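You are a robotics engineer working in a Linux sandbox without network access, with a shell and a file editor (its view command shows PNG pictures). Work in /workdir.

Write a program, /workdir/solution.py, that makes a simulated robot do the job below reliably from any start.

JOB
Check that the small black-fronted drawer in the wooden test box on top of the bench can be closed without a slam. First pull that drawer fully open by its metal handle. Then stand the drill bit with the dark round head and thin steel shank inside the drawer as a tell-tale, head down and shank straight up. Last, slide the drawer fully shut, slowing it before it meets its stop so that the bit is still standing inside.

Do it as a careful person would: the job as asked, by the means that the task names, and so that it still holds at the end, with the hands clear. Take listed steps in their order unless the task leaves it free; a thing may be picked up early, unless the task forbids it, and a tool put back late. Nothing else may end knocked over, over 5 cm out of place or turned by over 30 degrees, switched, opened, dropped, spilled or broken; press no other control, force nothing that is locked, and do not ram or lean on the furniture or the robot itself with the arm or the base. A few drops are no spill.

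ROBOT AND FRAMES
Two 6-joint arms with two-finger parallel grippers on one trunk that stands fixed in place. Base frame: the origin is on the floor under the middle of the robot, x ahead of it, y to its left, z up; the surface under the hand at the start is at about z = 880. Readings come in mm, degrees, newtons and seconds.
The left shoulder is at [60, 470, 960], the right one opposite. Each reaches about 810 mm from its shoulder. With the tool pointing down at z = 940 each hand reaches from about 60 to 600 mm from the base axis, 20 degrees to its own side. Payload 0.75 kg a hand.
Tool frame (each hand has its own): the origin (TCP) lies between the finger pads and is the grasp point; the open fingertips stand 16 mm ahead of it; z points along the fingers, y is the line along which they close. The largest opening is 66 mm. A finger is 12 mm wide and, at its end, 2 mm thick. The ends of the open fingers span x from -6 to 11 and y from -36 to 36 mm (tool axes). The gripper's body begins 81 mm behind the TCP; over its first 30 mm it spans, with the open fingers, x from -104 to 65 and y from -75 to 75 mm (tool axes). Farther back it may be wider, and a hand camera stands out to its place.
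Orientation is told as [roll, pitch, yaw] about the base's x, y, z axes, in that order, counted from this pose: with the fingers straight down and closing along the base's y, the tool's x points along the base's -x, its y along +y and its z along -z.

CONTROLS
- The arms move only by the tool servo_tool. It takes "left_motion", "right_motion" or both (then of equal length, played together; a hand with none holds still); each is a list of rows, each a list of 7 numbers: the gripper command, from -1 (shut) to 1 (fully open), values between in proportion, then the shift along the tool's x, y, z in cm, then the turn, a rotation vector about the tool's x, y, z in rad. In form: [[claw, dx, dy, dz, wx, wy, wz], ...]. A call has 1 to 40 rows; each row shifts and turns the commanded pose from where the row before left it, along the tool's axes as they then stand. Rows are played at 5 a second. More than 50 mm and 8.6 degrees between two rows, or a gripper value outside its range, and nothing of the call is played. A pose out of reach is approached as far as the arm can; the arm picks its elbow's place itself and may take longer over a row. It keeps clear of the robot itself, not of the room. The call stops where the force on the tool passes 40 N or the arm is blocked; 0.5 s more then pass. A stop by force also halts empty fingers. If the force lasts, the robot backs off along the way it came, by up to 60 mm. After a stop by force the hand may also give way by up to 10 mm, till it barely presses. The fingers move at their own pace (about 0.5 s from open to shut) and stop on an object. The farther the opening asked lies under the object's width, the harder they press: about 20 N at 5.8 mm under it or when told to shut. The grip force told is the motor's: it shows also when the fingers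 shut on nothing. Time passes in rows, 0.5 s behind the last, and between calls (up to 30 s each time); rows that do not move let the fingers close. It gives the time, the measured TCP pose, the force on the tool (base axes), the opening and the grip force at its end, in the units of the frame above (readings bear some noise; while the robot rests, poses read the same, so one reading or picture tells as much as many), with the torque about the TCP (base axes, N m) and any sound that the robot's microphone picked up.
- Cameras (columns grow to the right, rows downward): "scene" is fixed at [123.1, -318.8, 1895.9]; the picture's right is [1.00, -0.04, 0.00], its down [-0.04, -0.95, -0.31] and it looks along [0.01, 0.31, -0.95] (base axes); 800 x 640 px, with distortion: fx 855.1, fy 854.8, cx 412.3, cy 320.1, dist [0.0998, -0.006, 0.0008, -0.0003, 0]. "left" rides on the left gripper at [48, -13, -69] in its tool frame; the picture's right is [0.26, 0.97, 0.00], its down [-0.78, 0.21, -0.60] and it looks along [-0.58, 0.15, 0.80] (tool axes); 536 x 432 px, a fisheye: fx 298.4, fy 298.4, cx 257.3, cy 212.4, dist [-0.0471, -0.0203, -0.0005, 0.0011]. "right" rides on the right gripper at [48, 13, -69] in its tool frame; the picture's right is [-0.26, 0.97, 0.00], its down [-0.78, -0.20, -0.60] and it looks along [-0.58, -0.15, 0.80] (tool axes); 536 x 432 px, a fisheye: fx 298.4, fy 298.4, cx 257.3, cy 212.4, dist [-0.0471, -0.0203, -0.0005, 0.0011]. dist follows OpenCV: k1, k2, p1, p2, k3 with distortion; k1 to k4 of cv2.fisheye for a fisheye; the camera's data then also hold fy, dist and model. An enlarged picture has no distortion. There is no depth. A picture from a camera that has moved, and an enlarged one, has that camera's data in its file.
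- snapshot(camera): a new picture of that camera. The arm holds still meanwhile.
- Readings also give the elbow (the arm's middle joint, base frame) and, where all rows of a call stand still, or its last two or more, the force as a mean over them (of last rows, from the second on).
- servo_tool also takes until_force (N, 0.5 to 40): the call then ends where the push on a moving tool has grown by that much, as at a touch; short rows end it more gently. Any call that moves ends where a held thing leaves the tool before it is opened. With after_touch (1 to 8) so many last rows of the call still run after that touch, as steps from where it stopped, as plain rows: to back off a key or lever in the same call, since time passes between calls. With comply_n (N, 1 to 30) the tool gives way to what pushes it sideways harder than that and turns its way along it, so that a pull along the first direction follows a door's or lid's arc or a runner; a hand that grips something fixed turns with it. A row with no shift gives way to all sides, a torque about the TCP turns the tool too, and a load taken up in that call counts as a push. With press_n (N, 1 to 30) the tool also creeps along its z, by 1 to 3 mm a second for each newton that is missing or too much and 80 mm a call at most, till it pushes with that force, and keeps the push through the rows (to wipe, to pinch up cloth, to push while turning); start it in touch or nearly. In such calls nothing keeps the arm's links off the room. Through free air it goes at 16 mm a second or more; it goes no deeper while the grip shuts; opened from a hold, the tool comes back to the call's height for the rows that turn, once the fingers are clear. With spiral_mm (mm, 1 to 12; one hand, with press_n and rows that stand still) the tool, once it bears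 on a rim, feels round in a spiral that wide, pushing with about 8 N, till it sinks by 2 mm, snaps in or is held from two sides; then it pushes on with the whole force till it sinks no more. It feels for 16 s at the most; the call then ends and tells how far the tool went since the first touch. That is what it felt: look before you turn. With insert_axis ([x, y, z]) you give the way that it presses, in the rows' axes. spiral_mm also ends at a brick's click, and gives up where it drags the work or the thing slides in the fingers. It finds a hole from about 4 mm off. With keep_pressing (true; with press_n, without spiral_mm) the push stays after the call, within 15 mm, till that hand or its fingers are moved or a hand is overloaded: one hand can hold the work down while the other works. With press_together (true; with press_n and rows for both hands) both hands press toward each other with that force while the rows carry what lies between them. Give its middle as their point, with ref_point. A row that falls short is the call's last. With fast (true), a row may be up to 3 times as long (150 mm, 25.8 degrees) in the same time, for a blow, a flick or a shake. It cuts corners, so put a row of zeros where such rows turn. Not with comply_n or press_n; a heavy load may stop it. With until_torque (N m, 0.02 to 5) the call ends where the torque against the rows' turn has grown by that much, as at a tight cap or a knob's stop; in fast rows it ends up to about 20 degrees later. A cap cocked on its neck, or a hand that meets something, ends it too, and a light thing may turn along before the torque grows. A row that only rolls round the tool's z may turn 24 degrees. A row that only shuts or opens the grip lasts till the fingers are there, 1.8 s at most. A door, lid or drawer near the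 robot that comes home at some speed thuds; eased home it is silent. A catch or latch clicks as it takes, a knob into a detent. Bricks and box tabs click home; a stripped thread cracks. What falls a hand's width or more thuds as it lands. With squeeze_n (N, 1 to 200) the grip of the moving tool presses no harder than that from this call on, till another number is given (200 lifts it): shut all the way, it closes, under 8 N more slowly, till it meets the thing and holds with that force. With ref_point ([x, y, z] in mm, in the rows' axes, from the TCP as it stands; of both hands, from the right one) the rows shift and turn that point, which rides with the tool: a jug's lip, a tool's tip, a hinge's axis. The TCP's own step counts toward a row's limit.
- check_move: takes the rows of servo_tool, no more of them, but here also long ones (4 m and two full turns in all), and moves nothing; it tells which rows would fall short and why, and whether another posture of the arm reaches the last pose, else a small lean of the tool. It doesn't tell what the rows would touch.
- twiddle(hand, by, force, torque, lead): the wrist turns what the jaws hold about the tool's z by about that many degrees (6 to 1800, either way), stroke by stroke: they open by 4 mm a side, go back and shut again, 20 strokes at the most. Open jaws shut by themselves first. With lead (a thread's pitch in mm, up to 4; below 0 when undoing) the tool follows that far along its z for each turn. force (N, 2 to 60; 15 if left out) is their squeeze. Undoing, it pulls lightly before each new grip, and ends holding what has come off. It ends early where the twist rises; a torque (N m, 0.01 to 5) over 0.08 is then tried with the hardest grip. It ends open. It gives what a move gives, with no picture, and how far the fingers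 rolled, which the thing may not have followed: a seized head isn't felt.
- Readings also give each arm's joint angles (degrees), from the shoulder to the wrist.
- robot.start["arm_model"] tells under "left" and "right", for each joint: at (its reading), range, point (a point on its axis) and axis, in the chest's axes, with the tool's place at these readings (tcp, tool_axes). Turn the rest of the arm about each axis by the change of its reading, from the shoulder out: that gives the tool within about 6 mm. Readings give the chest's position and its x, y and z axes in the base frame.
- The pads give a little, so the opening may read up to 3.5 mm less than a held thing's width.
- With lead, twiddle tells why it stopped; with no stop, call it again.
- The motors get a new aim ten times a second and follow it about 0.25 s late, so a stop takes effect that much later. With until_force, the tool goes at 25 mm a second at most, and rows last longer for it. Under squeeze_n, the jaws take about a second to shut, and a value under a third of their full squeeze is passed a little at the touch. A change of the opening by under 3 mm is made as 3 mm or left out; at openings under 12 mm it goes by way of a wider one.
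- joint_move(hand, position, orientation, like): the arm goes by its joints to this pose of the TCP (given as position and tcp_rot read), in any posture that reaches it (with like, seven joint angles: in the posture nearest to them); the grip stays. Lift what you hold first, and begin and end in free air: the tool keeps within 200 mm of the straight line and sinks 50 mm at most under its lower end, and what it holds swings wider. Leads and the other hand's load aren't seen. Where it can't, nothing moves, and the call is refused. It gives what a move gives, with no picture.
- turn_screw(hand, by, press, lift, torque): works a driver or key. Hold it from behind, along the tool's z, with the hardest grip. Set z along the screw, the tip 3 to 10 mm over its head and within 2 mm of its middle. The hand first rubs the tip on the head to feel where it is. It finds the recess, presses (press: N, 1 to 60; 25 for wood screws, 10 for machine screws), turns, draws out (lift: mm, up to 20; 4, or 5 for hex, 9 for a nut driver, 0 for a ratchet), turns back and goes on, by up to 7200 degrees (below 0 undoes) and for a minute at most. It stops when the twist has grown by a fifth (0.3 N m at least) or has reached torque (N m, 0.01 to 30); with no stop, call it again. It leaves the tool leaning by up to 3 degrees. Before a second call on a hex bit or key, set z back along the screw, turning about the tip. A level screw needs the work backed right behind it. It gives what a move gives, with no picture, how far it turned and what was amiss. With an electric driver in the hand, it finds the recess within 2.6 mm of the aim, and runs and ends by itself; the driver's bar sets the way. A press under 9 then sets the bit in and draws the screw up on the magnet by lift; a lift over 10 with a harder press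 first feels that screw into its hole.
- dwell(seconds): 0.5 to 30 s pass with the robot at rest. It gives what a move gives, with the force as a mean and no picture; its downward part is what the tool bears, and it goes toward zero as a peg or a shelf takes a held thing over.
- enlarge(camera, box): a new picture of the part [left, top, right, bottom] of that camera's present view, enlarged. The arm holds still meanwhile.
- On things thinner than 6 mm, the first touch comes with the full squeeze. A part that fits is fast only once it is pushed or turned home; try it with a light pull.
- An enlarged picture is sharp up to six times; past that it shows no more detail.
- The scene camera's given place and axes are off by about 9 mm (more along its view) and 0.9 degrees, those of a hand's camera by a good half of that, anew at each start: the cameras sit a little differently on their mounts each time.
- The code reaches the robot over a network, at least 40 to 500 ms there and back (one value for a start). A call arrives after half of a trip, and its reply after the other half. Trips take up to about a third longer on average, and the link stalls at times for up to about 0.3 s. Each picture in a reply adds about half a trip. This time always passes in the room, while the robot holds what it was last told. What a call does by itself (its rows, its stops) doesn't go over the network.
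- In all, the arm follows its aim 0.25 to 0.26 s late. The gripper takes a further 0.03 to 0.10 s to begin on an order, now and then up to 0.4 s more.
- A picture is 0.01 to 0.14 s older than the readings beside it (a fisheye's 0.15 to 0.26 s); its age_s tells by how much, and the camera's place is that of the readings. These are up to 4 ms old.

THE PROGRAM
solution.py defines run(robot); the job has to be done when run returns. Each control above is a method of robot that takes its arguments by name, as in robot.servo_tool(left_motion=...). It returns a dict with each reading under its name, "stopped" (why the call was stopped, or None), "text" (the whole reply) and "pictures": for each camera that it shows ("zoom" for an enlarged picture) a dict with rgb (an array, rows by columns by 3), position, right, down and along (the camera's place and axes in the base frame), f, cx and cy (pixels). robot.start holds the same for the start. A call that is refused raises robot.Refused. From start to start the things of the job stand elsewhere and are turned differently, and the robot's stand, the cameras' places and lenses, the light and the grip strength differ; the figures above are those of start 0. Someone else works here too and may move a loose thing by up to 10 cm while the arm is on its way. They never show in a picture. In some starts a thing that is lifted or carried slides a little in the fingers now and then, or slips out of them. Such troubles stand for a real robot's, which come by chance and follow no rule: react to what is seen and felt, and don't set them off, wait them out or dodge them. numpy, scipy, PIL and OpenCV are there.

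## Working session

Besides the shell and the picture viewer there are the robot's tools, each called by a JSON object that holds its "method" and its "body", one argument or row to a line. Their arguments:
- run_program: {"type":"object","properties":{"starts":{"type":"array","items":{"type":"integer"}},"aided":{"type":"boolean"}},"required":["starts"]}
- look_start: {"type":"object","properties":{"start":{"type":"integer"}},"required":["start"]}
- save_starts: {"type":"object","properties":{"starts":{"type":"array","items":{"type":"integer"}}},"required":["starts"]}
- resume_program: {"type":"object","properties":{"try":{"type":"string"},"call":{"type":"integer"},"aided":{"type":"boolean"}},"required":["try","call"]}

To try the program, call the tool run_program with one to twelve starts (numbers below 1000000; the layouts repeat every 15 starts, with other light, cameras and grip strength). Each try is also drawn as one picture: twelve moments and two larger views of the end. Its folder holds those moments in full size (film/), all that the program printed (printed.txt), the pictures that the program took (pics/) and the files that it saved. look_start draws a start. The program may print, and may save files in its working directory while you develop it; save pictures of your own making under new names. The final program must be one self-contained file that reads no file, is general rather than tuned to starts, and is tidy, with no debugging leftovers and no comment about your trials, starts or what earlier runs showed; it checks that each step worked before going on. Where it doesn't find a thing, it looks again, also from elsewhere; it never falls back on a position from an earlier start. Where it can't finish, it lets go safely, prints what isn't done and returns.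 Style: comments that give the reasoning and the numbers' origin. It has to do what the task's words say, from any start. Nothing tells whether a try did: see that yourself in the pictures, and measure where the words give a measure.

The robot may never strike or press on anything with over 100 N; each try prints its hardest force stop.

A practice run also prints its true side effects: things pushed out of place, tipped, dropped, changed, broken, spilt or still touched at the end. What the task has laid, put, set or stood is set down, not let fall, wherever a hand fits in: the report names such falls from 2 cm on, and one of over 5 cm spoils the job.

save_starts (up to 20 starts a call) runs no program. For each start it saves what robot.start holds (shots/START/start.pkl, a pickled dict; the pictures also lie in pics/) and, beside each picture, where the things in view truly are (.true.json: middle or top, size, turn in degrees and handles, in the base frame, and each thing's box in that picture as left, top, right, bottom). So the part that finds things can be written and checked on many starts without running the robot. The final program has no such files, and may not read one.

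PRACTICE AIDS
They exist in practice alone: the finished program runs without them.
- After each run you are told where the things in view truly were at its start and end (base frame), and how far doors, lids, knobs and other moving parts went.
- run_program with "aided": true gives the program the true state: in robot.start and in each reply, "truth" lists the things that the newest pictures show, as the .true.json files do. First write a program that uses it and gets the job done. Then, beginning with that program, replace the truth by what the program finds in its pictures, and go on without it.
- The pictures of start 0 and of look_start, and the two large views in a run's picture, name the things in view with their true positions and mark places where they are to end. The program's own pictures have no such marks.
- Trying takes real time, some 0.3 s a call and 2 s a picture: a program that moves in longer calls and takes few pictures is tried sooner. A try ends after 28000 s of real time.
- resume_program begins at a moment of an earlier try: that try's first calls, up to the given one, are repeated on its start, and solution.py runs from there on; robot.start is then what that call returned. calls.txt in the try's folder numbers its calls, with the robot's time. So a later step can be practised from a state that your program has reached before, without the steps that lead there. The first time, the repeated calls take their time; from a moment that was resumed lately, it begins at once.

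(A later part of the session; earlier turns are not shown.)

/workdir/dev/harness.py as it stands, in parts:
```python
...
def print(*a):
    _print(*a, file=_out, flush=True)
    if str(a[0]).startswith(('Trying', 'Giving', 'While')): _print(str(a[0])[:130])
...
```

{"method": "run_program", "body": {
  "starts": [222,223,224,3001,3017,3033,3049,3065,3083,3099,3116,3133],
  "aided": false
}}

```text
start 222: the program ran to its end; ended at 192 s after 113 calls; force stops 0; side effects: none; picture: runs/052_start222/film.png
truly, at the start (base frame, mm): test drawer middle [523.0, 160.0, 937.0], slid to 0.0 (shut 0.0, open 220.0); 26 mm cup bit middle [308.0, -256.0, 914.0], turned 130.0 degrees; runner tester switch middle [397.0, -40.0, 978.0], turned to -0.0 degrees (shut 0.0, open 90.0); runner tester zero button middle [403.0, -40.0, 920.0], slid to -0.0 (shut 0.0, open 5.0); white divider middle [370.0, 692.0, 887.0], turned 180.0 degrees; grooved carcass middle [370.0, 502.0, 927.0], turned 180.0 degrees; branding press ram middle [469.0, -310.0, 1043.0], slid to -0.0 (shut 0.0, open 44.0); cable hole sample middle [570.0, 702.0, 890.0], turned 180.0 degrees; cable sleeve middle [540.0, 592.0, 894.0], turned -180.0 degrees; blank plaque middle [289.0, -407.0, 889.0], turned -90.0 degrees; dowels drawer middle [444.0, 94.0, 716.0], slid to 0.0 (shut 0.0, open 336.0); die heater switch middle [347.0, -465.0, 928.0], turned to -0.0 degrees (shut 0.0, open 90.0)
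truly, at the end (base frame, mm): test drawer middle [523.0, 160.0, 937.0], slid to -0.0 (shut 0.0, open 220.0); 26 mm cup bit middle [503.0, 130.0, 953.0], turned -177.0 degrees; runner tester switch middle [397.0, -40.0, 978.0], turned to -0.0 degrees (shut 0.0, open 90.0); runner tester zero button middle [403.0, -40.0, 920.0], slid to -0.0 (shut 0.0, open 5.0); dowels drawer middle [444.0, 94.0, 716.0], slid to 0.0 (shut 0.0, open 336.0); branding press ram middle [469.0, -310.0, 1043.0], slid to -0.0 (shut 0.0, open 44.0); blank plaque middle [289.0, -407.0, 889.0], turned -90.0 degrees; die heater switch middle [347.0, -465.0, 928.0], turned to -0.0 degrees (shut 0.0, open 90.0); branding press lever middle [473.0, -365.0, 1280.0], turned to -0.0 degrees (shut 0.0, open 80.0)
truly, parts that move: test drawer slides from 0 (shut) to 220 (open) mm: 0 at the start, 0 to 220 on the way, -0 at the end; runner tester switch turns from 0 (shut) to 90 (open) degrees: -0 at the start, -0 to -0 on the way, -0 at the end; runner tester zero button slides from 0 (shut) to 5 (open) mm: -0 at the start, -0 to -0 on the way, -0 at the end; branding press ram slides from 0 (shut) to 44 (open) mm: -0 at the start, -0 to -0 on the way, -0 at the end; dowels drawer slides from 0 (shut) to 336 (open) mm: 0 at the start, 0 to 0 on the way, 0 at the end; die heater switch turns from 0 (shut) to 90 (open) degrees: -0 at the start, -0 to -0 on the way, -0 at the end; branding press lever turns from 0 (shut) to 80 (open) degrees: -0 at the start, -0 to -0 on the way, -0 at the end; screws drawer slides from 0 (shut) to 336 (open) mm: 0 at the start, 0 to 0 on the way, 0 at the end
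The drawer was opened fully and eased shut again with the bit standing in it.

start 223: the program ran to its end; ended at 165 s after 108 calls; force stops 0; side effects: none; picture: runs/052_start223/film.png
truly, at the start (base frame, mm): test drawer middle [623.0, 60.0, 937.0], slid to 0.0 (shut 0.0, open 220.0); 26 mm cup bit middle [365.0, -89.0, 914.0], turned -100.0 degrees; test drawer tray top [639.0, 60.0, 919.0], turned -90.0 degrees; runner tester switch middle [497.0, -140.0, 978.0], turned to -0.0 degrees (shut 0.0, open 90.0); runner tester zero button middle [503.0, -140.0, 920.0], slid to -0.0 (shut 0.0, open 5.0); blank plaque middle [389.0, -281.0, 889.0], turned -90.0 degrees; grooved carcass middle [470.0, 402.0, 927.0], turned 180.0 degrees; dowels drawer middle [544.0, -6.0, 716.0], slid to 0.0 (shut 0.0, open 336.0)
truly, at the end (base frame, mm): test drawer middle [623.0, 60.0, 937.0], slid to -0.0 (shut 0.0, open 220.0); 26 mm cup bit middle [636.0, 77.0, 953.0], turned -66.0 degrees; runner tester switch middle [497.0, -140.0, 978.0], turned to -0.0 degrees (shut 0.0, open 90.0); blank plaque middle [389.0, -281.0, 889.0], turned -90.0 degrees; runner tester zero button middle [503.0, -140.0, 920.0], slid to -0.0 (shut 0.0, open 5.0); branding press ram middle [569.0, -410.0, 1043.0], slid to -0.0 (shut 0.0, open 44.0); dowels drawer middle [544.0, -6.0, 716.0], slid to 0.0 (shut 0.0, open 336.0); die heater switch middle [447.0, -565.0, 928.0], turned to -0.0 degrees (shut 0.0, open 90.0); branding press lever middle [573.0, -465.0, 1280.0], turned to -0.0 degrees (shut 0.0, open 80.0)
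truly, parts that move: test drawer slides from 0 (shut) to 220 (open) mm: 0 at the start, 0 to 220 on the way, -0 at the end; runner tester switch turns from 0 (shut) to 90 (open) degrees: -0 at the start, -0 to -0 on the way, -0 at the end; runner tester zero button slides from 0 (shut) to 5 (open) mm: -0 at the start, -0 to -0 on the way, -0 at the end; dowels drawer slides from 0 (shut) to 336 (open) mm: 0 at the start, 0 to 0 on the way, 0 at the end; branding press ram slides from 0 (shut) to 44 (open) mm: -0 at the start, -0 to -0 on the way, -0 at the end; branding press lever turns from 0 (shut) to 80 (open) degrees: -0 at the start, -0 to -0 on the way, -0 at the end; die heater switch turns from 0 (shut) to 90 (open) degrees: -0 at the start, -0 to -0 on the way, -0 at the end; screws drawer slides from 0 (shut) to 336 (open) mm: 0 at the start, 0 to 0 on the way, 0 at the end
The drawer was opened fully and eased shut again with the bit standing in it.

start 224: the program ran to its end; ended at 170 s after 105 calls; force stops 0; side effects: none; picture: runs/052_start224/film.png
truly, at the start (base frame, mm): test drawer middle [523.0, 110.0, 937.0], slid to 0.0 (shut 0.0, open 220.0); 26 mm cup bit middle [257.0, -420.0, 914.0], turned -118.0 degrees; runner tester switch middle [397.0, -90.0, 978.0], turned to -0.0 degrees (shut 0.0, open 90.0); white divider middle [370.0, 642.0, 887.0], turned 180.0 degrees; runner tester zero button middle [403.0, -90.0, 920.0], slid to -0.0 (shut 0.0, open 5.0); branding press ram middle [469.0, -360.0, 1043.0], slid to -0.0 (shut 0.0, open 44.0); grooved carcass middle [370.0, 452.0, 927.0], turned 180.0 degrees; cable hole sample middle [570.0, 652.0, 890.0], turned 180.0 degrees; tenon test piece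 middle [630.0, 542.0, 925.0], turned 180.0 degrees; die heater switch middle [347.0, -515.0, 928.0], turned to -0.0 degrees (shut 0.0, open 90.0); blank plaque middle [289.0, -525.0, 889.0], turned -90.0 degrees; mortised block middle [590.0, 432.0, 899.0], turned 180.0 degrees; white locker flap middle [476.0, 595.0, 1445.0], turned to 0.0 degrees (shut 0.0, open 100.0); dowels drawer middle [444.0, 44.0, 716.0], slid to 0.0 (shut 0.0, open 336.0); crimping press lever middle [737.0, 510.0, 1120.0], turned to -0.0 degrees (shut 0.0, open 80.0)
truly, at the end (base frame, mm): test drawer middle [523.0, 110.0, 937.0], slid to -0.0 (shut 0.0, open 220.0); 26 mm cup bit middle [531.0, 128.0, 953.0], turned -51.0 degrees; runner tester switch middle [397.0, -90.0, 978.0], turned to -0.0 degrees (shut 0.0, open 90.0); runner tester zero button middle [403.0, -90.0, 920.0], slid to -0.0 (shut 0.0, open 5.0); branding press ram middle [469.0, -360.0, 1043.0], slid to -0.0 (shut 0.0, open 44.0); dowels drawer middle [444.0, 44.0, 716.0], slid to 0.0 (shut 0.0, open 336.0); grooved carcass middle [370.0, 452.0, 927.0], turned 180.0 degrees; die heater switch middle [347.0, -515.0, 928.0], turned to -0.0 degrees (shut 0.0, open 90.0); branding press lever middle [473.0, -415.0, 1280.0], turned to -0.0 degrees (shut 0.0, open 80.0); blank plaque middle [289.0, -525.0, 889.0], turned -90.0 degrees
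truly, parts that move: test drawer slides from 0 (shut) to 220 (open) mm: 0 at the start, 0 to 220 on the way, -0 at the end; runner tester switch turns from 0 (shut) to 90 (open) degrees: -0 at the start, -0 to -0 on the way, -0 at the end; runner tester zero button slides from 0 (shut) to 5 (open) mm: -0 at the start, -0 to -0 on the way, -0 at the end; branding press ram slides from 0 (shut) to 44 (open) mm: -0 at the start, -0 to -0 on the way, -0 at the end; die heater switch turns from 0 (shut) to 90 (open) degrees: -0 at the start, -0 to -0 on the way, -0 at the end; white locker flap turns from 0 (shut) to 100 (open) degrees: 0 at the start, 0 to 0 on the way, 0 at the end; dowels drawer slides from 0 (shut) to 336 (open) mm: 0 at the start, 0 to 0 on the way, 0 at the end; crimping press lever turns from 0 (shut) to 80 (open) degrees: -0 at the start, -0 to -0 on the way, -0 at the end
The drawer was opened fully and eased shut again with the bit standing in it.

start 3001: the program ran to its end; ended at 189 s after 113 calls; force stops 0; side effects: none; picture: runs/052_start3001/film.png
truly, at the start (base frame, mm): test drawer middle [523.0, 160.0, 937.0], slid to 0.0 (shut 0.0, open 220.0); 26 mm cup bit middle [261.0, -328.0, 914.0], turned 126.0 degrees; runner tester switch middle [397.0, -40.0, 978.0], turned to -0.0 degrees (shut 0.0, open 90.0); runner tester zero button middle [403.0, -40.0, 920.0], slid to -0.0 (shut 0.0, open 5.0); white divider middle [370.0, 692.0, 887.0], turned 180.0 degrees; grooved carcass middle [370.0, 502.0, 927.0], turned 180.0 degrees; branding press ram middle [469.0, -310.0, 1043.0], slid to -0.0 (shut 0.0, open 44.0); cable hole sample middle [570.0, 702.0, 890.0], turned 180.0 degrees; dowels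 drawer middle [444.0, 94.0, 716.0], slid to 0.0 (shut 0.0, open 336.0); blank plaque middle [289.0, -442.0, 889.0], turned -90.0 degrees; mortised block middle [590.0, 482.0, 899.0], turned 180.0 degrees; die heater switch middle [347.0, -465.0, 928.0], turned to -0.0 degrees (shut 0.0, open 90.0)
truly, at the end (base frame, mm): test drawer middle [523.0, 160.0, 937.0], slid to -0.0 (shut 0.0, open 220.0); 26 mm cup bit middle [508.0, 134.0, 953.0], turned -140.0 degrees; runner tester switch middle [397.0, -40.0, 978.0], turned to -0.0 degrees (shut 0.0, open 90.0); runner tester zero button middle [403.0, -40.0, 920.0], slid to -0.0 (shut 0.0, open 5.0); dowels drawer middle [444.0, 94.0, 716.0], slid to 0.0 (shut 0.0, open 336.0); branding press ram middle [469.0, -310.0, 1043.0], slid to -0.0 (shut 0.0, open 44.0); blank plaque middle [289.0, -442.0, 889.0], turned -90.0 degrees; die heater switch middle [347.0, -465.0, 928.0], turned to -0.0 degrees (shut 0.0, open 90.0); branding press lever middle [473.0, -365.0, 1280.0], turned to -0.0 degrees (shut 0.0, open 80.0)
truly, parts that move: test drawer slides from 0 (shut) to 220 (open) mm: 0 at the start, 0 to 220 on the way, -0 at the end; runner tester switch turns from 0 (shut) to 90 (open) degrees: -0 at the start, -0 to -0 on the way, -0 at the end; runner tester zero button slides from 0 (shut) to 5 (open) mm: -0 at the start, -0 to -0 on the way, -0 at the end; branding press ram slides from 0 (shut) to 44 (open) mm: -0 at the start, -0 to -0 on the way, -0 at the end; dowels drawer slides from 0 (shut) to 336 (open) mm: 0 at the start, 0 to 0 on the way, 0 at the end; die heater switch turns from 0 (shut) to 90 (open) degrees: -0 at the start, -0 to -0 on the way, -0 at the end; branding press lever turns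 from 0 (shut) to 80 (open) degrees: -0 at the start, -0 to -0 on the way, -0 at the end; screws drawer slides from 0 (shut) to 336 (open) mm: 0 at the start, 0 to 0 on the way, 0 at the end
The drawer was opened fully and eased shut again with the bit standing in it.

start 3017: the program ran to its end; ended at 209 s after 123 calls; force stops 0; side effects: none; picture: runs/052_start3017/film.png
truly, at the start (base frame, mm): test drawer middle [623.0, 160.0, 937.0], slid to 0.0 (shut 0.0, open 220.0); 26 mm cup bit middle [481.0, -5.0, 914.0], turned -17.0 degrees; runner tester switch middle [497.0, -40.0, 978.0], turned to -0.0 degrees (shut 0.0, open 90.0); runner tester zero button middle [503.0, -40.0, 920.0], slid to -0.0 (shut 0.0, open 5.0); blank plaque middle [389.0, -209.0, 889.0], turned -90.0 degrees; branding press ram middle [569.0, -310.0, 1043.0], slid to -0.0 (shut 0.0, open 44.0); dowels drawer middle [544.0, 94.0, 716.0], slid to 0.0 (shut 0.0, open 336.0)
truly, at the end (base frame, mm): test drawer middle [623.0, 160.0, 937.0], slid to -0.0 (shut 0.0, open 220.0); 26 mm cup bit middle [596.0, 131.0, 953.0], turned 79.0 degrees; runner tester switch middle [497.0, -40.0, 978.0], turned to -0.0 degrees (shut 0.0, open 90.0); blank plaque middle [389.0, -209.0, 889.0], turned -90.0 degrees; runner tester zero button middle [503.0, -40.0, 920.0], slid to -0.0 (shut 0.0, open 5.0); branding press ram middle [569.0, -310.0, 1043.0], slid to -0.0 (shut 0.0, open 44.0); dowels drawer middle [544.0, 94.0, 716.0], slid to 0.0 (shut 0.0, open 336.0); die heater switch middle [447.0, -465.0, 928.0], turned to -0.0 degrees (shut 0.0, open 90.0); branding press lever middle [573.0, -365.0, 1280.0], turned to -0.0 degrees (shut 0.0, open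 80.0)
truly, parts that move: test drawer slides from 0 (shut) to 220 (open) mm: 0 at the start, 0 to 220 on the way, -0 at the end; runner tester switch turns from 0 (shut) to 90 (open) degrees: -0 at the start, -0 to -0 on the way, -0 at the end; runner tester zero button slides from 0 (shut) to 5 (open) mm: -0 at the start, -0 to -0 on the way, -0 at the end; branding press ram slides from 0 (shut) to 44 (open) mm: -0 at the start, -0 to -0 on the way, -0 at the end; dowels drawer slides from 0 (shut) to 336 (open) mm: 0 at the start, 0 to 0 on the way, 0 at the end; die heater switch turns from 0 (shut) to 90 (open) degrees: -0 at the start, -0 to -0 on the way, -0 at the end; branding press lever turns from 0 (shut) to 80 (open) degrees: -0 at the start, -0 to -0 on the way, -0 at the end; thickness gauge ram slides from 0 (shut) to 45 (open) mm: 0 at the start, 0 to 0 on the way, 0 at the end
The drawer was opened fully and eased shut again with the bit standing in it.

start 3033: the program ran to its end; ended at 204 s after 107 calls; force stops 0; side effects: none; picture: runs/052_start3033/film.png
truly, at the start (base frame, mm): test drawer middle [573.0, 160.0, 937.0], slid to 0.0 (shut 0.0, open 220.0); 26 mm cup bit middle [329.0, -76.0, 914.0], turned 36.0 degrees; runner tester switch middle [447.0, -40.0, 978.0], turned to -0.0 degrees (shut 0.0, open 90.0); runner tester zero button middle [453.0, -40.0, 920.0], slid to -0.0 (shut 0.0, open 5.0); blank plaque middle [339.0, -164.0, 889.0], turned -90.0 degrees; grooved carcass middle [420.0, 502.0, 927.0], turned 180.0 degrees; dowels drawer middle [494.0, 94.0, 716.0], slid to 0.0 (shut 0.0, open 336.0)
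truly, at the end (base frame, mm): test drawer middle [573.0, 160.0, 937.0], slid to -0.0 (shut 0.0, open 220.0); 26 mm cup bit middle [551.0, 129.0, 953.0], turned 66.0 degrees; runner tester switch middle [447.0, -40.0, 978.0], turned to -0.0 degrees (shut 0.0, open 90.0); blank plaque middle [339.0, -164.0, 889.0], turned -90.0 degrees; runner tester zero button middle [453.0, -40.0, 920.0], slid to -0.0 (shut 0.0, open 5.0); branding press ram middle [519.0, -310.0, 1043.0], slid to -0.0 (shut 0.0, open 44.0); dowels drawer middle [494.0, 94.0, 716.0], slid to 0.0 (shut 0.0, open 336.0); grooved carcass middle [420.0, 502.0, 927.0], turned 180.0 degrees; die heater switch middle [397.0, -465.0, 928.0], turned to -0.0 degrees (shut 0.0, open 90.0); branding press lever middle [523.0, -365.0, 1280.0], turned to -0.0 degrees (shut 0.0, open 80.0)
truly, parts that move: test drawer slides from 0 (shut) to 220 (open) mm: 0 at the start, 0 to 220 on the way, -0 at the end; runner tester switch turns from 0 (shut) to 90 (open) degrees: -0 at the start, -0 to -0 on the way, -0 at the end; runner tester zero button slides from 0 (shut) to 5 (open) mm: -0 at the start, -0 to -0 on the way, -0 at the end; dowels drawer slides from 0 (shut) to 336 (open) mm: 0 at the start, 0 to 0 on the way, 0 at the end; die heater switch turns from 0 (shut) to 90 (open) degrees: -0 at the start, -0 to -0 on the way, -0 at the end; branding press ram slides from 0 (shut) to 44 (open) mm: -0 at the start, -0 to -0 on the way, -0 at the end; branding press lever turns from 0 (shut) to 80 (open) degrees: -0 at the start, -0 to -0 on the way, -0 at the end; screws drawer slides from 0 (shut) to 336 (open) mm: 0 at the start, 0 to 0 on the way, 0 at the end
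The drawer was opened fully and eased shut again with the bit standing in it.

start 3049: the program ran to its end; ended at 205 s after 109 calls; force stops 0; side effects: none; picture: runs/052_start3049/film.png
truly, at the start (base frame, mm): test drawer middle [623.0, 60.0, 937.0], slid to 0.0 (shut 0.0, open 220.0); 26 mm cup bit middle [391.0, -118.0, 914.0], turned 97.0 degrees; blank plaque middle [389.0, -219.0, 889.0], turned -90.0 degrees; runner tester switch middle [497.0, -140.0, 978.0], turned to -0.0 degrees (shut 0.0, open 90.0); runner tester zero button middle [503.0, -140.0, 920.0], slid to -0.0 (shut 0.0, open 5.0); grooved carcass middle [470.0, 402.0, 927.0], turned 180.0 degrees
truly, at the end (base frame, mm): test drawer middle [623.0, 60.0, 937.0], slid to -0.0 (shut 0.0, open 220.0); 26 mm cup bit middle [637.0, 77.0, 953.0], turned 133.0 degrees; blank plaque middle [389.0, -219.0, 889.0], turned -90.0 degrees; runner tester switch middle [497.0, -140.0, 978.0], turned to -0.0 degrees (shut 0.0, open 90.0); runner tester zero button middle [503.0, -140.0, 920.0], slid to -0.0 (shut 0.0, open 5.0); branding press ram middle [569.0, -410.0, 1043.0], slid to -0.0 (shut 0.0, open 44.0); dowels drawer middle [544.0, -6.0, 716.0], slid to 0.0 (shut 0.0, open 336.0); grooved carcass middle [470.0, 402.0, 927.0], turned 180.0 degrees; die heater switch middle [447.0, -565.0, 928.0], turned to -0.0 degrees (shut 0.0, open 90.0); branding press lever middle [573.0, -465.0, 1280.0], turned to -0.0 degrees (shut 0.0, open 80.0)
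truly, parts that move: test drawer slides from 0 (shut) to 220 (open) mm: 0 at the start, 0 to 220 on the way, -0 at the end; runner tester switch turns from 0 (shut) to 90 (open) degrees: -0 at the start, -0 to -0 on the way, -0 at the end; runner tester zero button slides from 0 (shut) to 5 (open) mm: -0 at the start, -0 to -0 on the way, -0 at the end; branding press ram slides from 0 (shut) to 44 (open) mm: -0 at the start, -0 to -0 on the way, -0 at the end; dowels drawer slides from 0 (shut) to 336 (open) mm: 0 at the start, 0 to 0 on the way, 0 at the end; die heater switch turns from 0 (shut) to 90 (open) degrees: -0 at the start, -0 to -0 on the way, -0 at the end; branding press lever turns from 0 (shut) to 80 (open) degrees: -0 at the start, -0 to -0 on the way, -0 at the end; screws drawer slides from 0 (shut) to 336 (open) mm: 0 at the start, 0 to 0 on the way, 0 at the end
The drawer was opened fully and eased shut again with the bit standing in it.

start 3065: the program ran to its end; ended at 200 s after 115 calls; force stops 0; side effects: none; picture: runs/052_start3065/film.png
truly, at the start (base frame, mm): test drawer middle [573.0, 110.0, 937.0], slid to 0.0 (shut 0.0, open 220.0); 26 mm cup bit middle [385.0, -74.0, 914.0], turned 124.0 degrees; test drawer tray top [589.0, 110.0, 919.0], turned -90.0 degrees; runner tester switch middle [447.0, -90.0, 978.0], turned to -0.0 degrees (shut 0.0, open 90.0); runner tester zero button middle [453.0, -90.0, 920.0], slid to -0.0 (shut 0.0, open 5.0); blank plaque middle [339.0, -294.0, 889.0], turned -90.0 degrees; grooved carcass middle [420.0, 452.0, 927.0], turned 180.0 degrees; dowels drawer middle [494.0, 44.0, 716.0], slid to 0.0 (shut 0.0, open 336.0)
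truly, at the end (base frame, mm): test drawer middle [573.0, 110.0, 937.0], slid to -0.0 (shut 0.0, open 220.0); 26 mm cup bit middle [586.0, 128.0, 953.0], turned -173.0 degrees; runner tester switch middle [447.0, -90.0, 978.0], turned to -0.0 degrees (shut 0.0, open 90.0); runner tester zero button middle [453.0, -90.0, 920.0], slid to -0.0 (shut 0.0, open 5.0); blank plaque middle [339.0, -294.0, 889.0], turned -90.0 degrees; branding press ram middle [519.0, -360.0, 1043.0], slid to -0.0 (shut 0.0, open 44.0); dowels drawer middle [494.0, 44.0, 716.0], slid to 0.0 (shut 0.0, open 336.0); grooved carcass middle [420.0, 452.0, 927.0], turned 180.0 degrees; die heater switch middle [397.0, -515.0, 928.0], turned to -0.0 degrees (shut 0.0, open 90.0); branding press lever middle [523.0, -415.0, 1280.0], turned to -0.0 degrees (shut 0.0, open 80.0)
truly, parts that move: test drawer slides from 0 (shut) to 220 (open) mm: 0 at the start, 0 to 220 on the way, -0 at the end; runner tester switch turns from 0 (shut) to 90 (open) degrees: -0 at the start, -0 to -0 on the way, -0 at the end; runner tester zero button slides from 0 (shut) to 5 (open) mm: -0 at the start, -0 to -0 on the way, -0 at the end; dowels drawer slides from 0 (shut) to 336 (open) mm: 0 at the start, 0 to 0 on the way, 0 at the end; die heater switch turns from 0 (shut) to 90 (open) degrees: -0 at the start, -0 to -0 on the way, -0 at the end; branding press ram slides from 0 (shut) to 44 (open) mm: -0 at the start, -0 to -0 on the way, -0 at the end; branding press lever turns from 0 (shut) to 80 (open) degrees: -0 at the start, -0 to -0 on the way, -0 at the end; thickness gauge ram slides from 0 (shut) to 45 (open) mm: 0 at the start, 0 to 0 on the way, 0 at the end
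The drawer was opened fully and eased shut again with the bit standing in it.

start 3083: the program ran to its end; ended at 251 s after 166 calls; force stops 0; side effects: none; picture: runs/052_start3083/film.png
truly, at the start (base frame, mm): test drawer middle [523.0, 160.0, 937.0], slid to 0.0 (shut 0.0, open 220.0); 26 mm cup bit middle [401.0, -183.0, 914.0], turned 46.0 degrees; runner tester switch middle [397.0, -40.0, 978.0], turned to -0.0 degrees (shut 0.0, open 90.0); runner tester zero button middle [403.0, -40.0, 920.0], slid to -0.0 (shut 0.0, open 5.0); branding press ram middle [469.0, -310.0, 1043.0], slid to -0.0 (shut 0.0, open 44.0); blank plaque middle [289.0, -326.0, 889.0], turned -90.0 degrees; dowels drawer middle [444.0, 94.0, 716.0], slid to 0.0 (shut 0.0, open 336.0)
truly, at the end (base frame, mm): test drawer middle [523.0, 160.0, 937.0], slid to -0.0 (shut 0.0, open 220.0); 26 mm cup bit middle [513.0, 128.0, 953.0], turned 108.0 degrees; runner tester switch middle [397.0, -40.0, 978.0], turned to -0.0 degrees (shut 0.0, open 90.0); runner tester zero button middle [403.0, -40.0, 920.0], slid to -0.0 (shut 0.0, open 5.0); blank plaque middle [289.0, -326.0, 889.0], turned -90.0 degrees; branding press ram middle [469.0, -310.0, 1043.0], slid to -0.0 (shut 0.0, open 44.0); dowels drawer middle [444.0, 94.0, 716.0], slid to 0.0 (shut 0.0, open 336.0); die heater switch middle [347.0, -465.0, 928.0], turned to -0.0 degrees (shut 0.0, open 90.0); branding press lever middle [473.0, -365.0, 1280.0], turned to -0.0 degrees (shut 0.0, open 80.0)
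truly, parts that move: test drawer slides from 0 (shut) to 220 (open) mm: 0 at the start, 0 to 220 on the way, -0 at the end; runner tester switch turns from 0 (shut) to 90 (open) degrees: -0 at the start, -0 to -0 on the way, -0 at the end; runner tester zero button slides from 0 (shut) to 5 (open) mm: -0 at the start, -0 to -0 on the way, -0 at the end; branding press ram slides from 0 (shut) to 44 (open) mm: -0 at the start, -0 to -0 on the way, -0 at the end; dowels drawer slides from 0 (shut) to 336 (open) mm: 0 at the start, 0 to 0 on the way, 0 at the end; die heater switch turns from 0 (shut) to 90 (open) degrees: -0 at the start, -0 to -0 on the way, -0 at the end; branding press lever turns from 0 (shut) to 80 (open) degrees: -0 at the start, -0 to -0 on the way, -0 at the end; screws drawer slides from 0 (shut) to 336 (open) mm: 0 at the start, 0 to 0 on the way, 0 at the end
The drawer was opened fully and eased shut again with the bit standing in it.

start 3099: the program ran to its end; ended at 182 s after 109 calls; force stops 0; side effects: none; picture: runs/052_start3099/film.png
truly, at the start (base frame, mm): test drawer middle [523.0, 160.0, 937.0], slid to 0.0 (shut 0.0, open 220.0); 26 mm cup bit middle [325.0, -325.0, 914.0], turned -129.0 degrees; runner tester switch middle [397.0, -40.0, 978.0], turned to -0.0 degrees (shut 0.0, open 90.0); runner tester zero button middle [403.0, -40.0, 920.0], slid to -0.0 (shut 0.0, open 5.0); white divider middle [370.0, 692.0, 887.0], turned 180.0 degrees; branding press ram middle [469.0, -310.0, 1043.0], slid to -0.0 (shut 0.0, open 44.0); grooved carcass middle [370.0, 502.0, 927.0], turned 180.0 degrees; cable hole sample middle [570.0, 702.0, 890.0], turned 180.0 degrees; blank plaque middle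 [289.0, -423.0, 889.0], turned -90.0 degrees; branding press lever middle [473.0, -365.0, 1280.0], turned to -0.0 degrees (shut 0.0, open 80.0); die heater switch middle [347.0, -465.0, 928.0], turned to -0.0 degrees (shut 0.0, open 90.0); tenon test piece middle [630.0, 592.0, 925.0], turned 180.0 degrees; dowels drawer middle [444.0, 94.0, 716.0], slid to 0.0 (shut 0.0, open 336.0); mortised block middle [590.0, 482.0, 899.0], turned 180.0 degrees
truly, at the end (base frame, mm): test drawer middle [523.0, 160.0, 937.0], slid to -0.0 (shut 0.0, open 220.0); 26 mm cup bit middle [503.0, 124.0, 953.0], turned -42.0 degrees; runner tester switch middle [397.0, -40.0, 978.0], turned to -0.0 degrees (shut 0.0, open 90.0); runner tester zero button middle [403.0, -40.0, 920.0], slid to -0.0 (shut 0.0, open 5.0); branding press ram middle [469.0, -310.0, 1043.0], slid to -0.0 (shut 0.0, open 44.0); dowels drawer middle [444.0, 94.0, 716.0], slid to 0.0 (shut 0.0, open 336.0); blank plaque middle [289.0, -423.0, 889.0], turned -90.0 degrees; die heater switch middle [347.0, -465.0, 928.0], turned to -0.0 degrees (shut 0.0, open 90.0); branding press lever middle [473.0, -365.0, 1280.0], turned to -0.0 degrees (shut 0.0, open 80.0)
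truly, parts that move: test drawer slides from 0 (shut) to 220 (open) mm: 0 at the start, 0 to 220 on the way, -0 at the end; runner tester switch turns from 0 (shut) to 90 (open) degrees: -0 at the start, -0 to -0 on the way, -0 at the end; runner tester zero button slides from 0 (shut) to 5 (open) mm: -0 at the start, -0 to -0 on the way, -0 at the end; branding press ram slides from 0 (shut) to 44 (open) mm: -0 at the start, -0 to -0 on the way, -0 at the end; branding press lever turns from 0 (shut) to 80 (open) degrees: -0 at the start, -0 to -0 on the way, -0 at the end; die heater switch turns from 0 (shut) to 90 (open) degrees: -0 at the start, -0 to -0 on the way, -0 at the end; dowels drawer slides from 0 (shut) to 336 (open) mm: 0 at the start, 0 to 0 on the way, 0 at the end; screws drawer slides from 0 (shut) to 336 (open) mm: 0 at the start, 0 to 0 on the way, 0 at the end
The drawer was opened fully and eased shut again with the bit standing in it.

start 3116: the program ran to its end; ended at 293 s after 161 calls; force stops 0; side effects: none; picture: runs/052_start3116/film.png
truly, at the start (base frame, mm): test drawer middle [523.0, 110.0, 937.0], slid to 0.0 (shut 0.0, open 220.0); 26 mm cup bit middle [279.0, -286.0, 914.0], turned -178.0 degrees; runner tester switch middle [397.0, -90.0, 978.0], turned to -0.0 degrees (shut 0.0, open 90.0); runner tester zero button middle [403.0, -90.0, 920.0], slid to -0.0 (shut 0.0, open 5.0); white divider middle [370.0, 642.0, 887.0], turned 180.0 degrees; branding press ram middle [469.0, -360.0, 1043.0], slid to -0.0 (shut 0.0, open 44.0); grooved carcass middle [370.0, 452.0, 927.0], turned 180.0 degrees; cable hole sample middle [570.0, 652.0, 890.0], turned 180.0 degrees; die heater switch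 middle [347.0, -515.0, 928.0], turned to -0.0 degrees (shut 0.0, open 90.0); blank plaque middle [289.0, -511.0, 889.0], turned -90.0 degrees; terminals drawer middle [474.0, 582.0, 722.0], slid to 0.0 (shut 0.0, open 240.0); dowels drawer middle [444.0, 44.0, 716.0], slid to 0.0 (shut 0.0, open 336.0)
truly, at the end (base frame, mm): test drawer middle [523.0, 110.0, 937.0], slid to -0.0 (shut 0.0, open 220.0); 26 mm cup bit middle [539.0, 128.0, 953.0], turned -139.0 degrees; runner tester switch middle [397.0, -90.0, 978.0], turned to -0.0 degrees (shut 0.0, open 90.0); runner tester zero button middle [403.0, -90.0, 920.0], slid to -0.0 (shut 0.0, open 5.0); dowels drawer middle [444.0, 44.0, 716.0], slid to 0.0 (shut 0.0, open 336.0); branding press ram middle [469.0, -360.0, 1043.0], slid to -0.0 (shut 0.0, open 44.0); grooved carcass middle [370.0, 452.0, 927.0], turned 180.0 degrees; blank plaque middle [289.0, -511.0, 889.0], turned -90.0 degrees; die heater switch middle [347.0, -515.0, 928.0], turned to -0.0 degrees (shut 0.0, open 90.0); branding press lever middle [473.0, -415.0, 1280.0], turned to -0.0 degrees (shut 0.0, open 80.0)
truly, parts that move: test drawer slides from 0 (shut) to 220 (open) mm: 0 at the start, 0 to 220 on the way, -0 at the end; runner tester switch turns from 0 (shut) to 90 (open) degrees: -0 at the start, -0 to -0 on the way, -0 at the end; runner tester zero button slides from 0 (shut) to 5 (open) mm: -0 at the start, -0 to -0 on the way, -0 at the end; branding press ram slides from 0 (shut) to 44 (open) mm: -0 at the start, -0 to -0 on the way, -0 at the end; die heater switch turns from 0 (shut) to 90 (open) degrees: -0 at the start, -0 to -0 on the way, -0 at the end; terminals drawer slides from 0 (shut) to 240 (open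) mm: 0 at the start, 0 to 0 on the way, 0 at the end; dowels drawer slides from 0 (shut) to 336 (open) mm: 0 at the start, 0 to 0 on the way, 0 at the end; branding press lever turns from 0 (shut) to 80 (open) degrees: -0 at the start, -0 to -0 on the way, -0 at the end
Trying again: the bit slid in the fingers.
The drawer was opened fully and eased shut again with the bit standing in it.

start 3133: the program ran to its end; ended at 198 s after 111 calls; force stops 0; side effects: none; picture: runs/052_start3133/film.png
truly, at the start (base frame, mm): test drawer middle [623.0, 60.0, 937.0], slid to 0.0 (shut 0.0, open 220.0); 26 mm cup bit middle [365.0, -89.0, 914.0], turned -100.0 degrees; runner tester switch middle [497.0, -140.0, 978.0], turned to -0.0 degrees (shut 0.0, open 90.0); runner tester zero button middle [503.0, -140.0, 920.0], slid to -0.0 (shut 0.0, open 5.0); blank plaque middle [389.0, -281.0, 889.0], turned -90.0 degrees; grooved carcass middle [470.0, 402.0, 927.0], turned 180.0 degrees; dowels drawer middle [544.0, -6.0, 716.0], slid to 0.0 (shut 0.0, open 336.0)
truly, at the end (base frame, mm): test drawer middle [623.0, 60.0, 937.0], slid to -0.0 (shut 0.0, open 220.0); 26 mm cup bit middle [635.0, 78.0, 953.0], turned -66.0 degrees; runner tester switch middle [497.0, -140.0, 978.0], turned to -0.0 degrees (shut 0.0, open 90.0); blank plaque middle [389.0, -281.0, 889.0], turned -90.0 degrees; runner tester zero button middle [503.0, -140.0, 920.0], slid to -0.0 (shut 0.0, open 5.0); branding press ram middle [569.0, -410.0, 1043.0], slid to -0.0 (shut 0.0, open 44.0); dowels drawer middle [544.0, -6.0, 716.0], slid to 0.0 (shut 0.0, open 336.0); grooved carcass middle [470.0, 402.0, 927.0], turned 180.0 degrees; die heater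 switch middle [447.0, -565.0, 928.0], turned to -0.0 degrees (shut 0.0, open 90.0); branding press lever middle [573.0, -465.0, 1280.0], turned to -0.0 degrees (shut 0.0, open 80.0)
truly, parts that move: test drawer slides from 0 (shut) to 220 (open) mm: 0 at the start, 0 to 220 on the way, -0 at the end; runner tester switch turns from 0 (shut) to 90 (open) degrees: -0 at the start, -0 to -0 on the way, -0 at the end; runner tester zero button slides from 0 (shut) to 5 (open) mm: -0 at the start, -0 to -0 on the way, -0 at the end; dowels drawer slides from 0 (shut) to 336 (open) mm: 0 at the start, 0 to 0 on the way, 0 at the end; branding press ram slides from 0 (shut) to 44 (open) mm: -0 at the start, -0 to -0 on the way, -0 at the end; branding press lever turns from 0 (shut) to 80 (open) degrees: -0 at the start, -0 to -0 on the way, -0 at the end; die heater switch turns from 0 (shut) to 90 (open) degrees: -0 at the start, -0 to -0 on the way, -0 at the end; screws drawer slides from 0 (shut) to 336 (open) mm: 0 at the start, 0 to 0 on the way, 0 at the end
The drawer was opened fully and eased shut again with the bit standing in it.
```

```bash
cd /workdir && cmp solution.py runs/052_start3116/solution.py && cmp solution.py runs/051_start210/solution.py && echo same file; for d in runs/05[12]_start*; do echo -n "${d#runs/}:$(ls $d/pics/*right.png | wc -l) "; done; echo; python3 - <<'EOF'
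import glob,cv2,numpy as np,os
rows=[]
for run in ('051_start217','052_start3083','052_start3116'):
    fs=sorted(glob.glob(f'runs/{run}/pics/*right.png'))[4:]
    print(run,len(fs))
    ims=[]
    for f in fs:
        im=cv2.imread(f)[90:400,110:420]
        im=cv2.resize(im,(124,124),interpolation=cv2.INTER_AREA)
        cv2.putText(im,run[9:]+':'+os.path.basename(f)[:3],(2,12),0,0.4,(0,255,255),1)
        ims.append(im)
    while len(ims)%12: ims.append(np.zeros((124,124,3),np.uint8))
    rows+= [np.hstack(ims[i:i+12]) for i in range(0,len(ims),12)]
cv2.imwrite('view/regrips.png',np.vstack(rows))
EOF
```

```text
same file
051_start210:16 051_start211:16 051_start212:22 051_start213:16 051_start214:17 051_start215:18 051_start216:20 051_start217:26 051_start218:26 051_start219:16 051_start220:17 051_start221:16 052_start222:16 052_start223:17 052_start224:16 052_start3001:16 052_start3017:22 052_start3033:16 052_start3049:17 052_start3065:19 052_start3083:36 052_start3099:16 052_start3116:30 052_start3133:17 
051_start217 22
052_start3083 32
052_start3116 26
```

View /workdir/view/regrips.png

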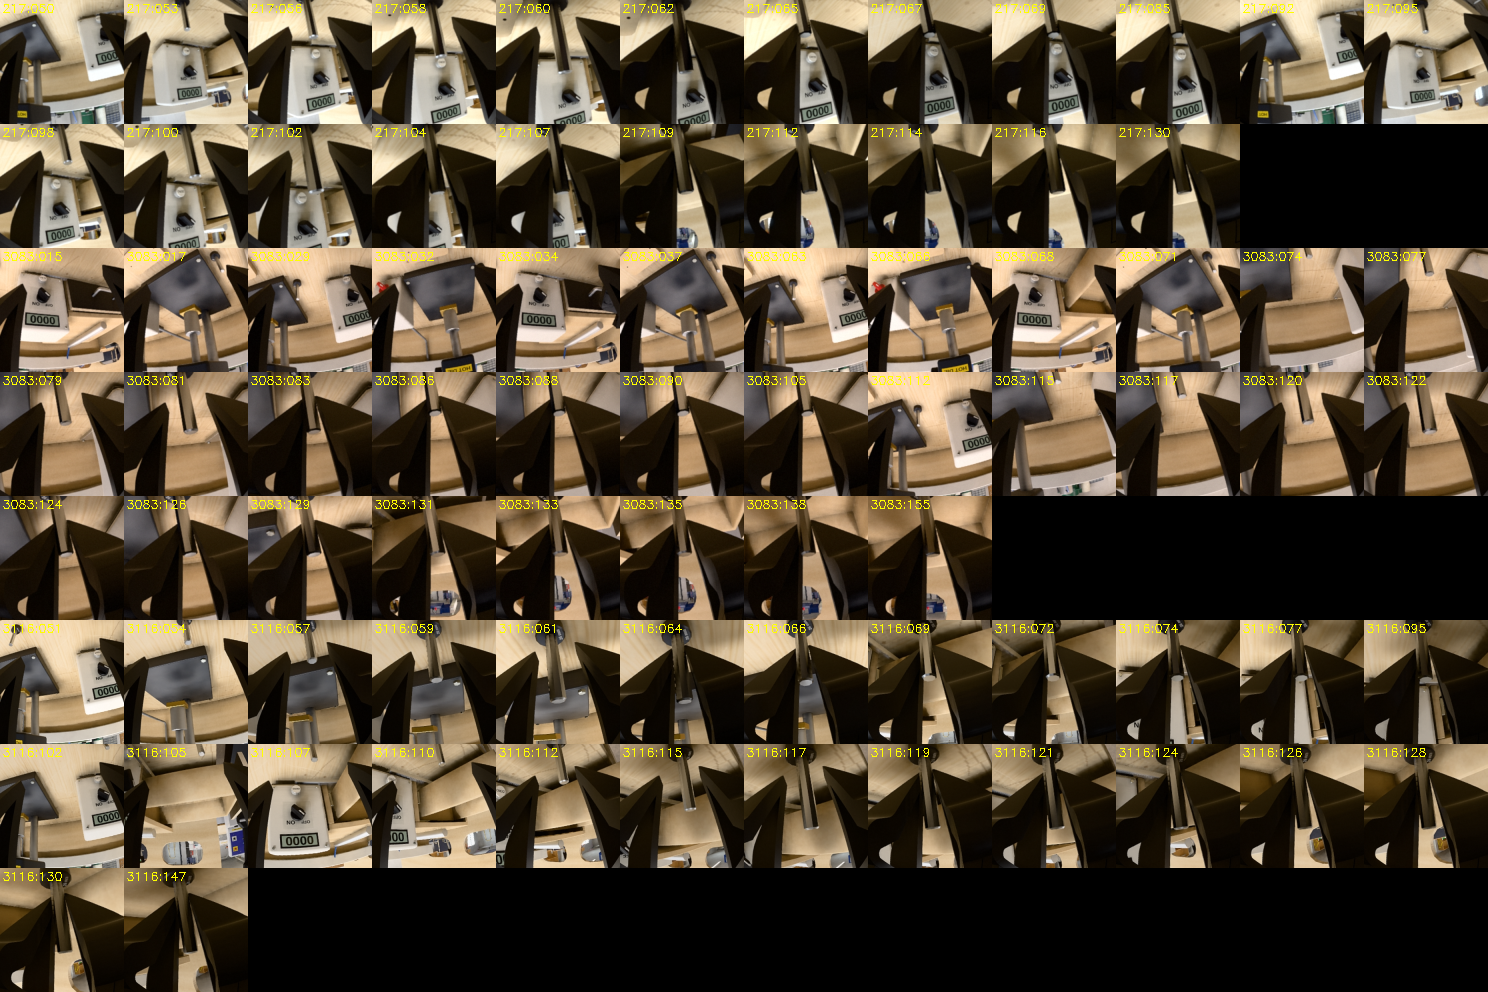

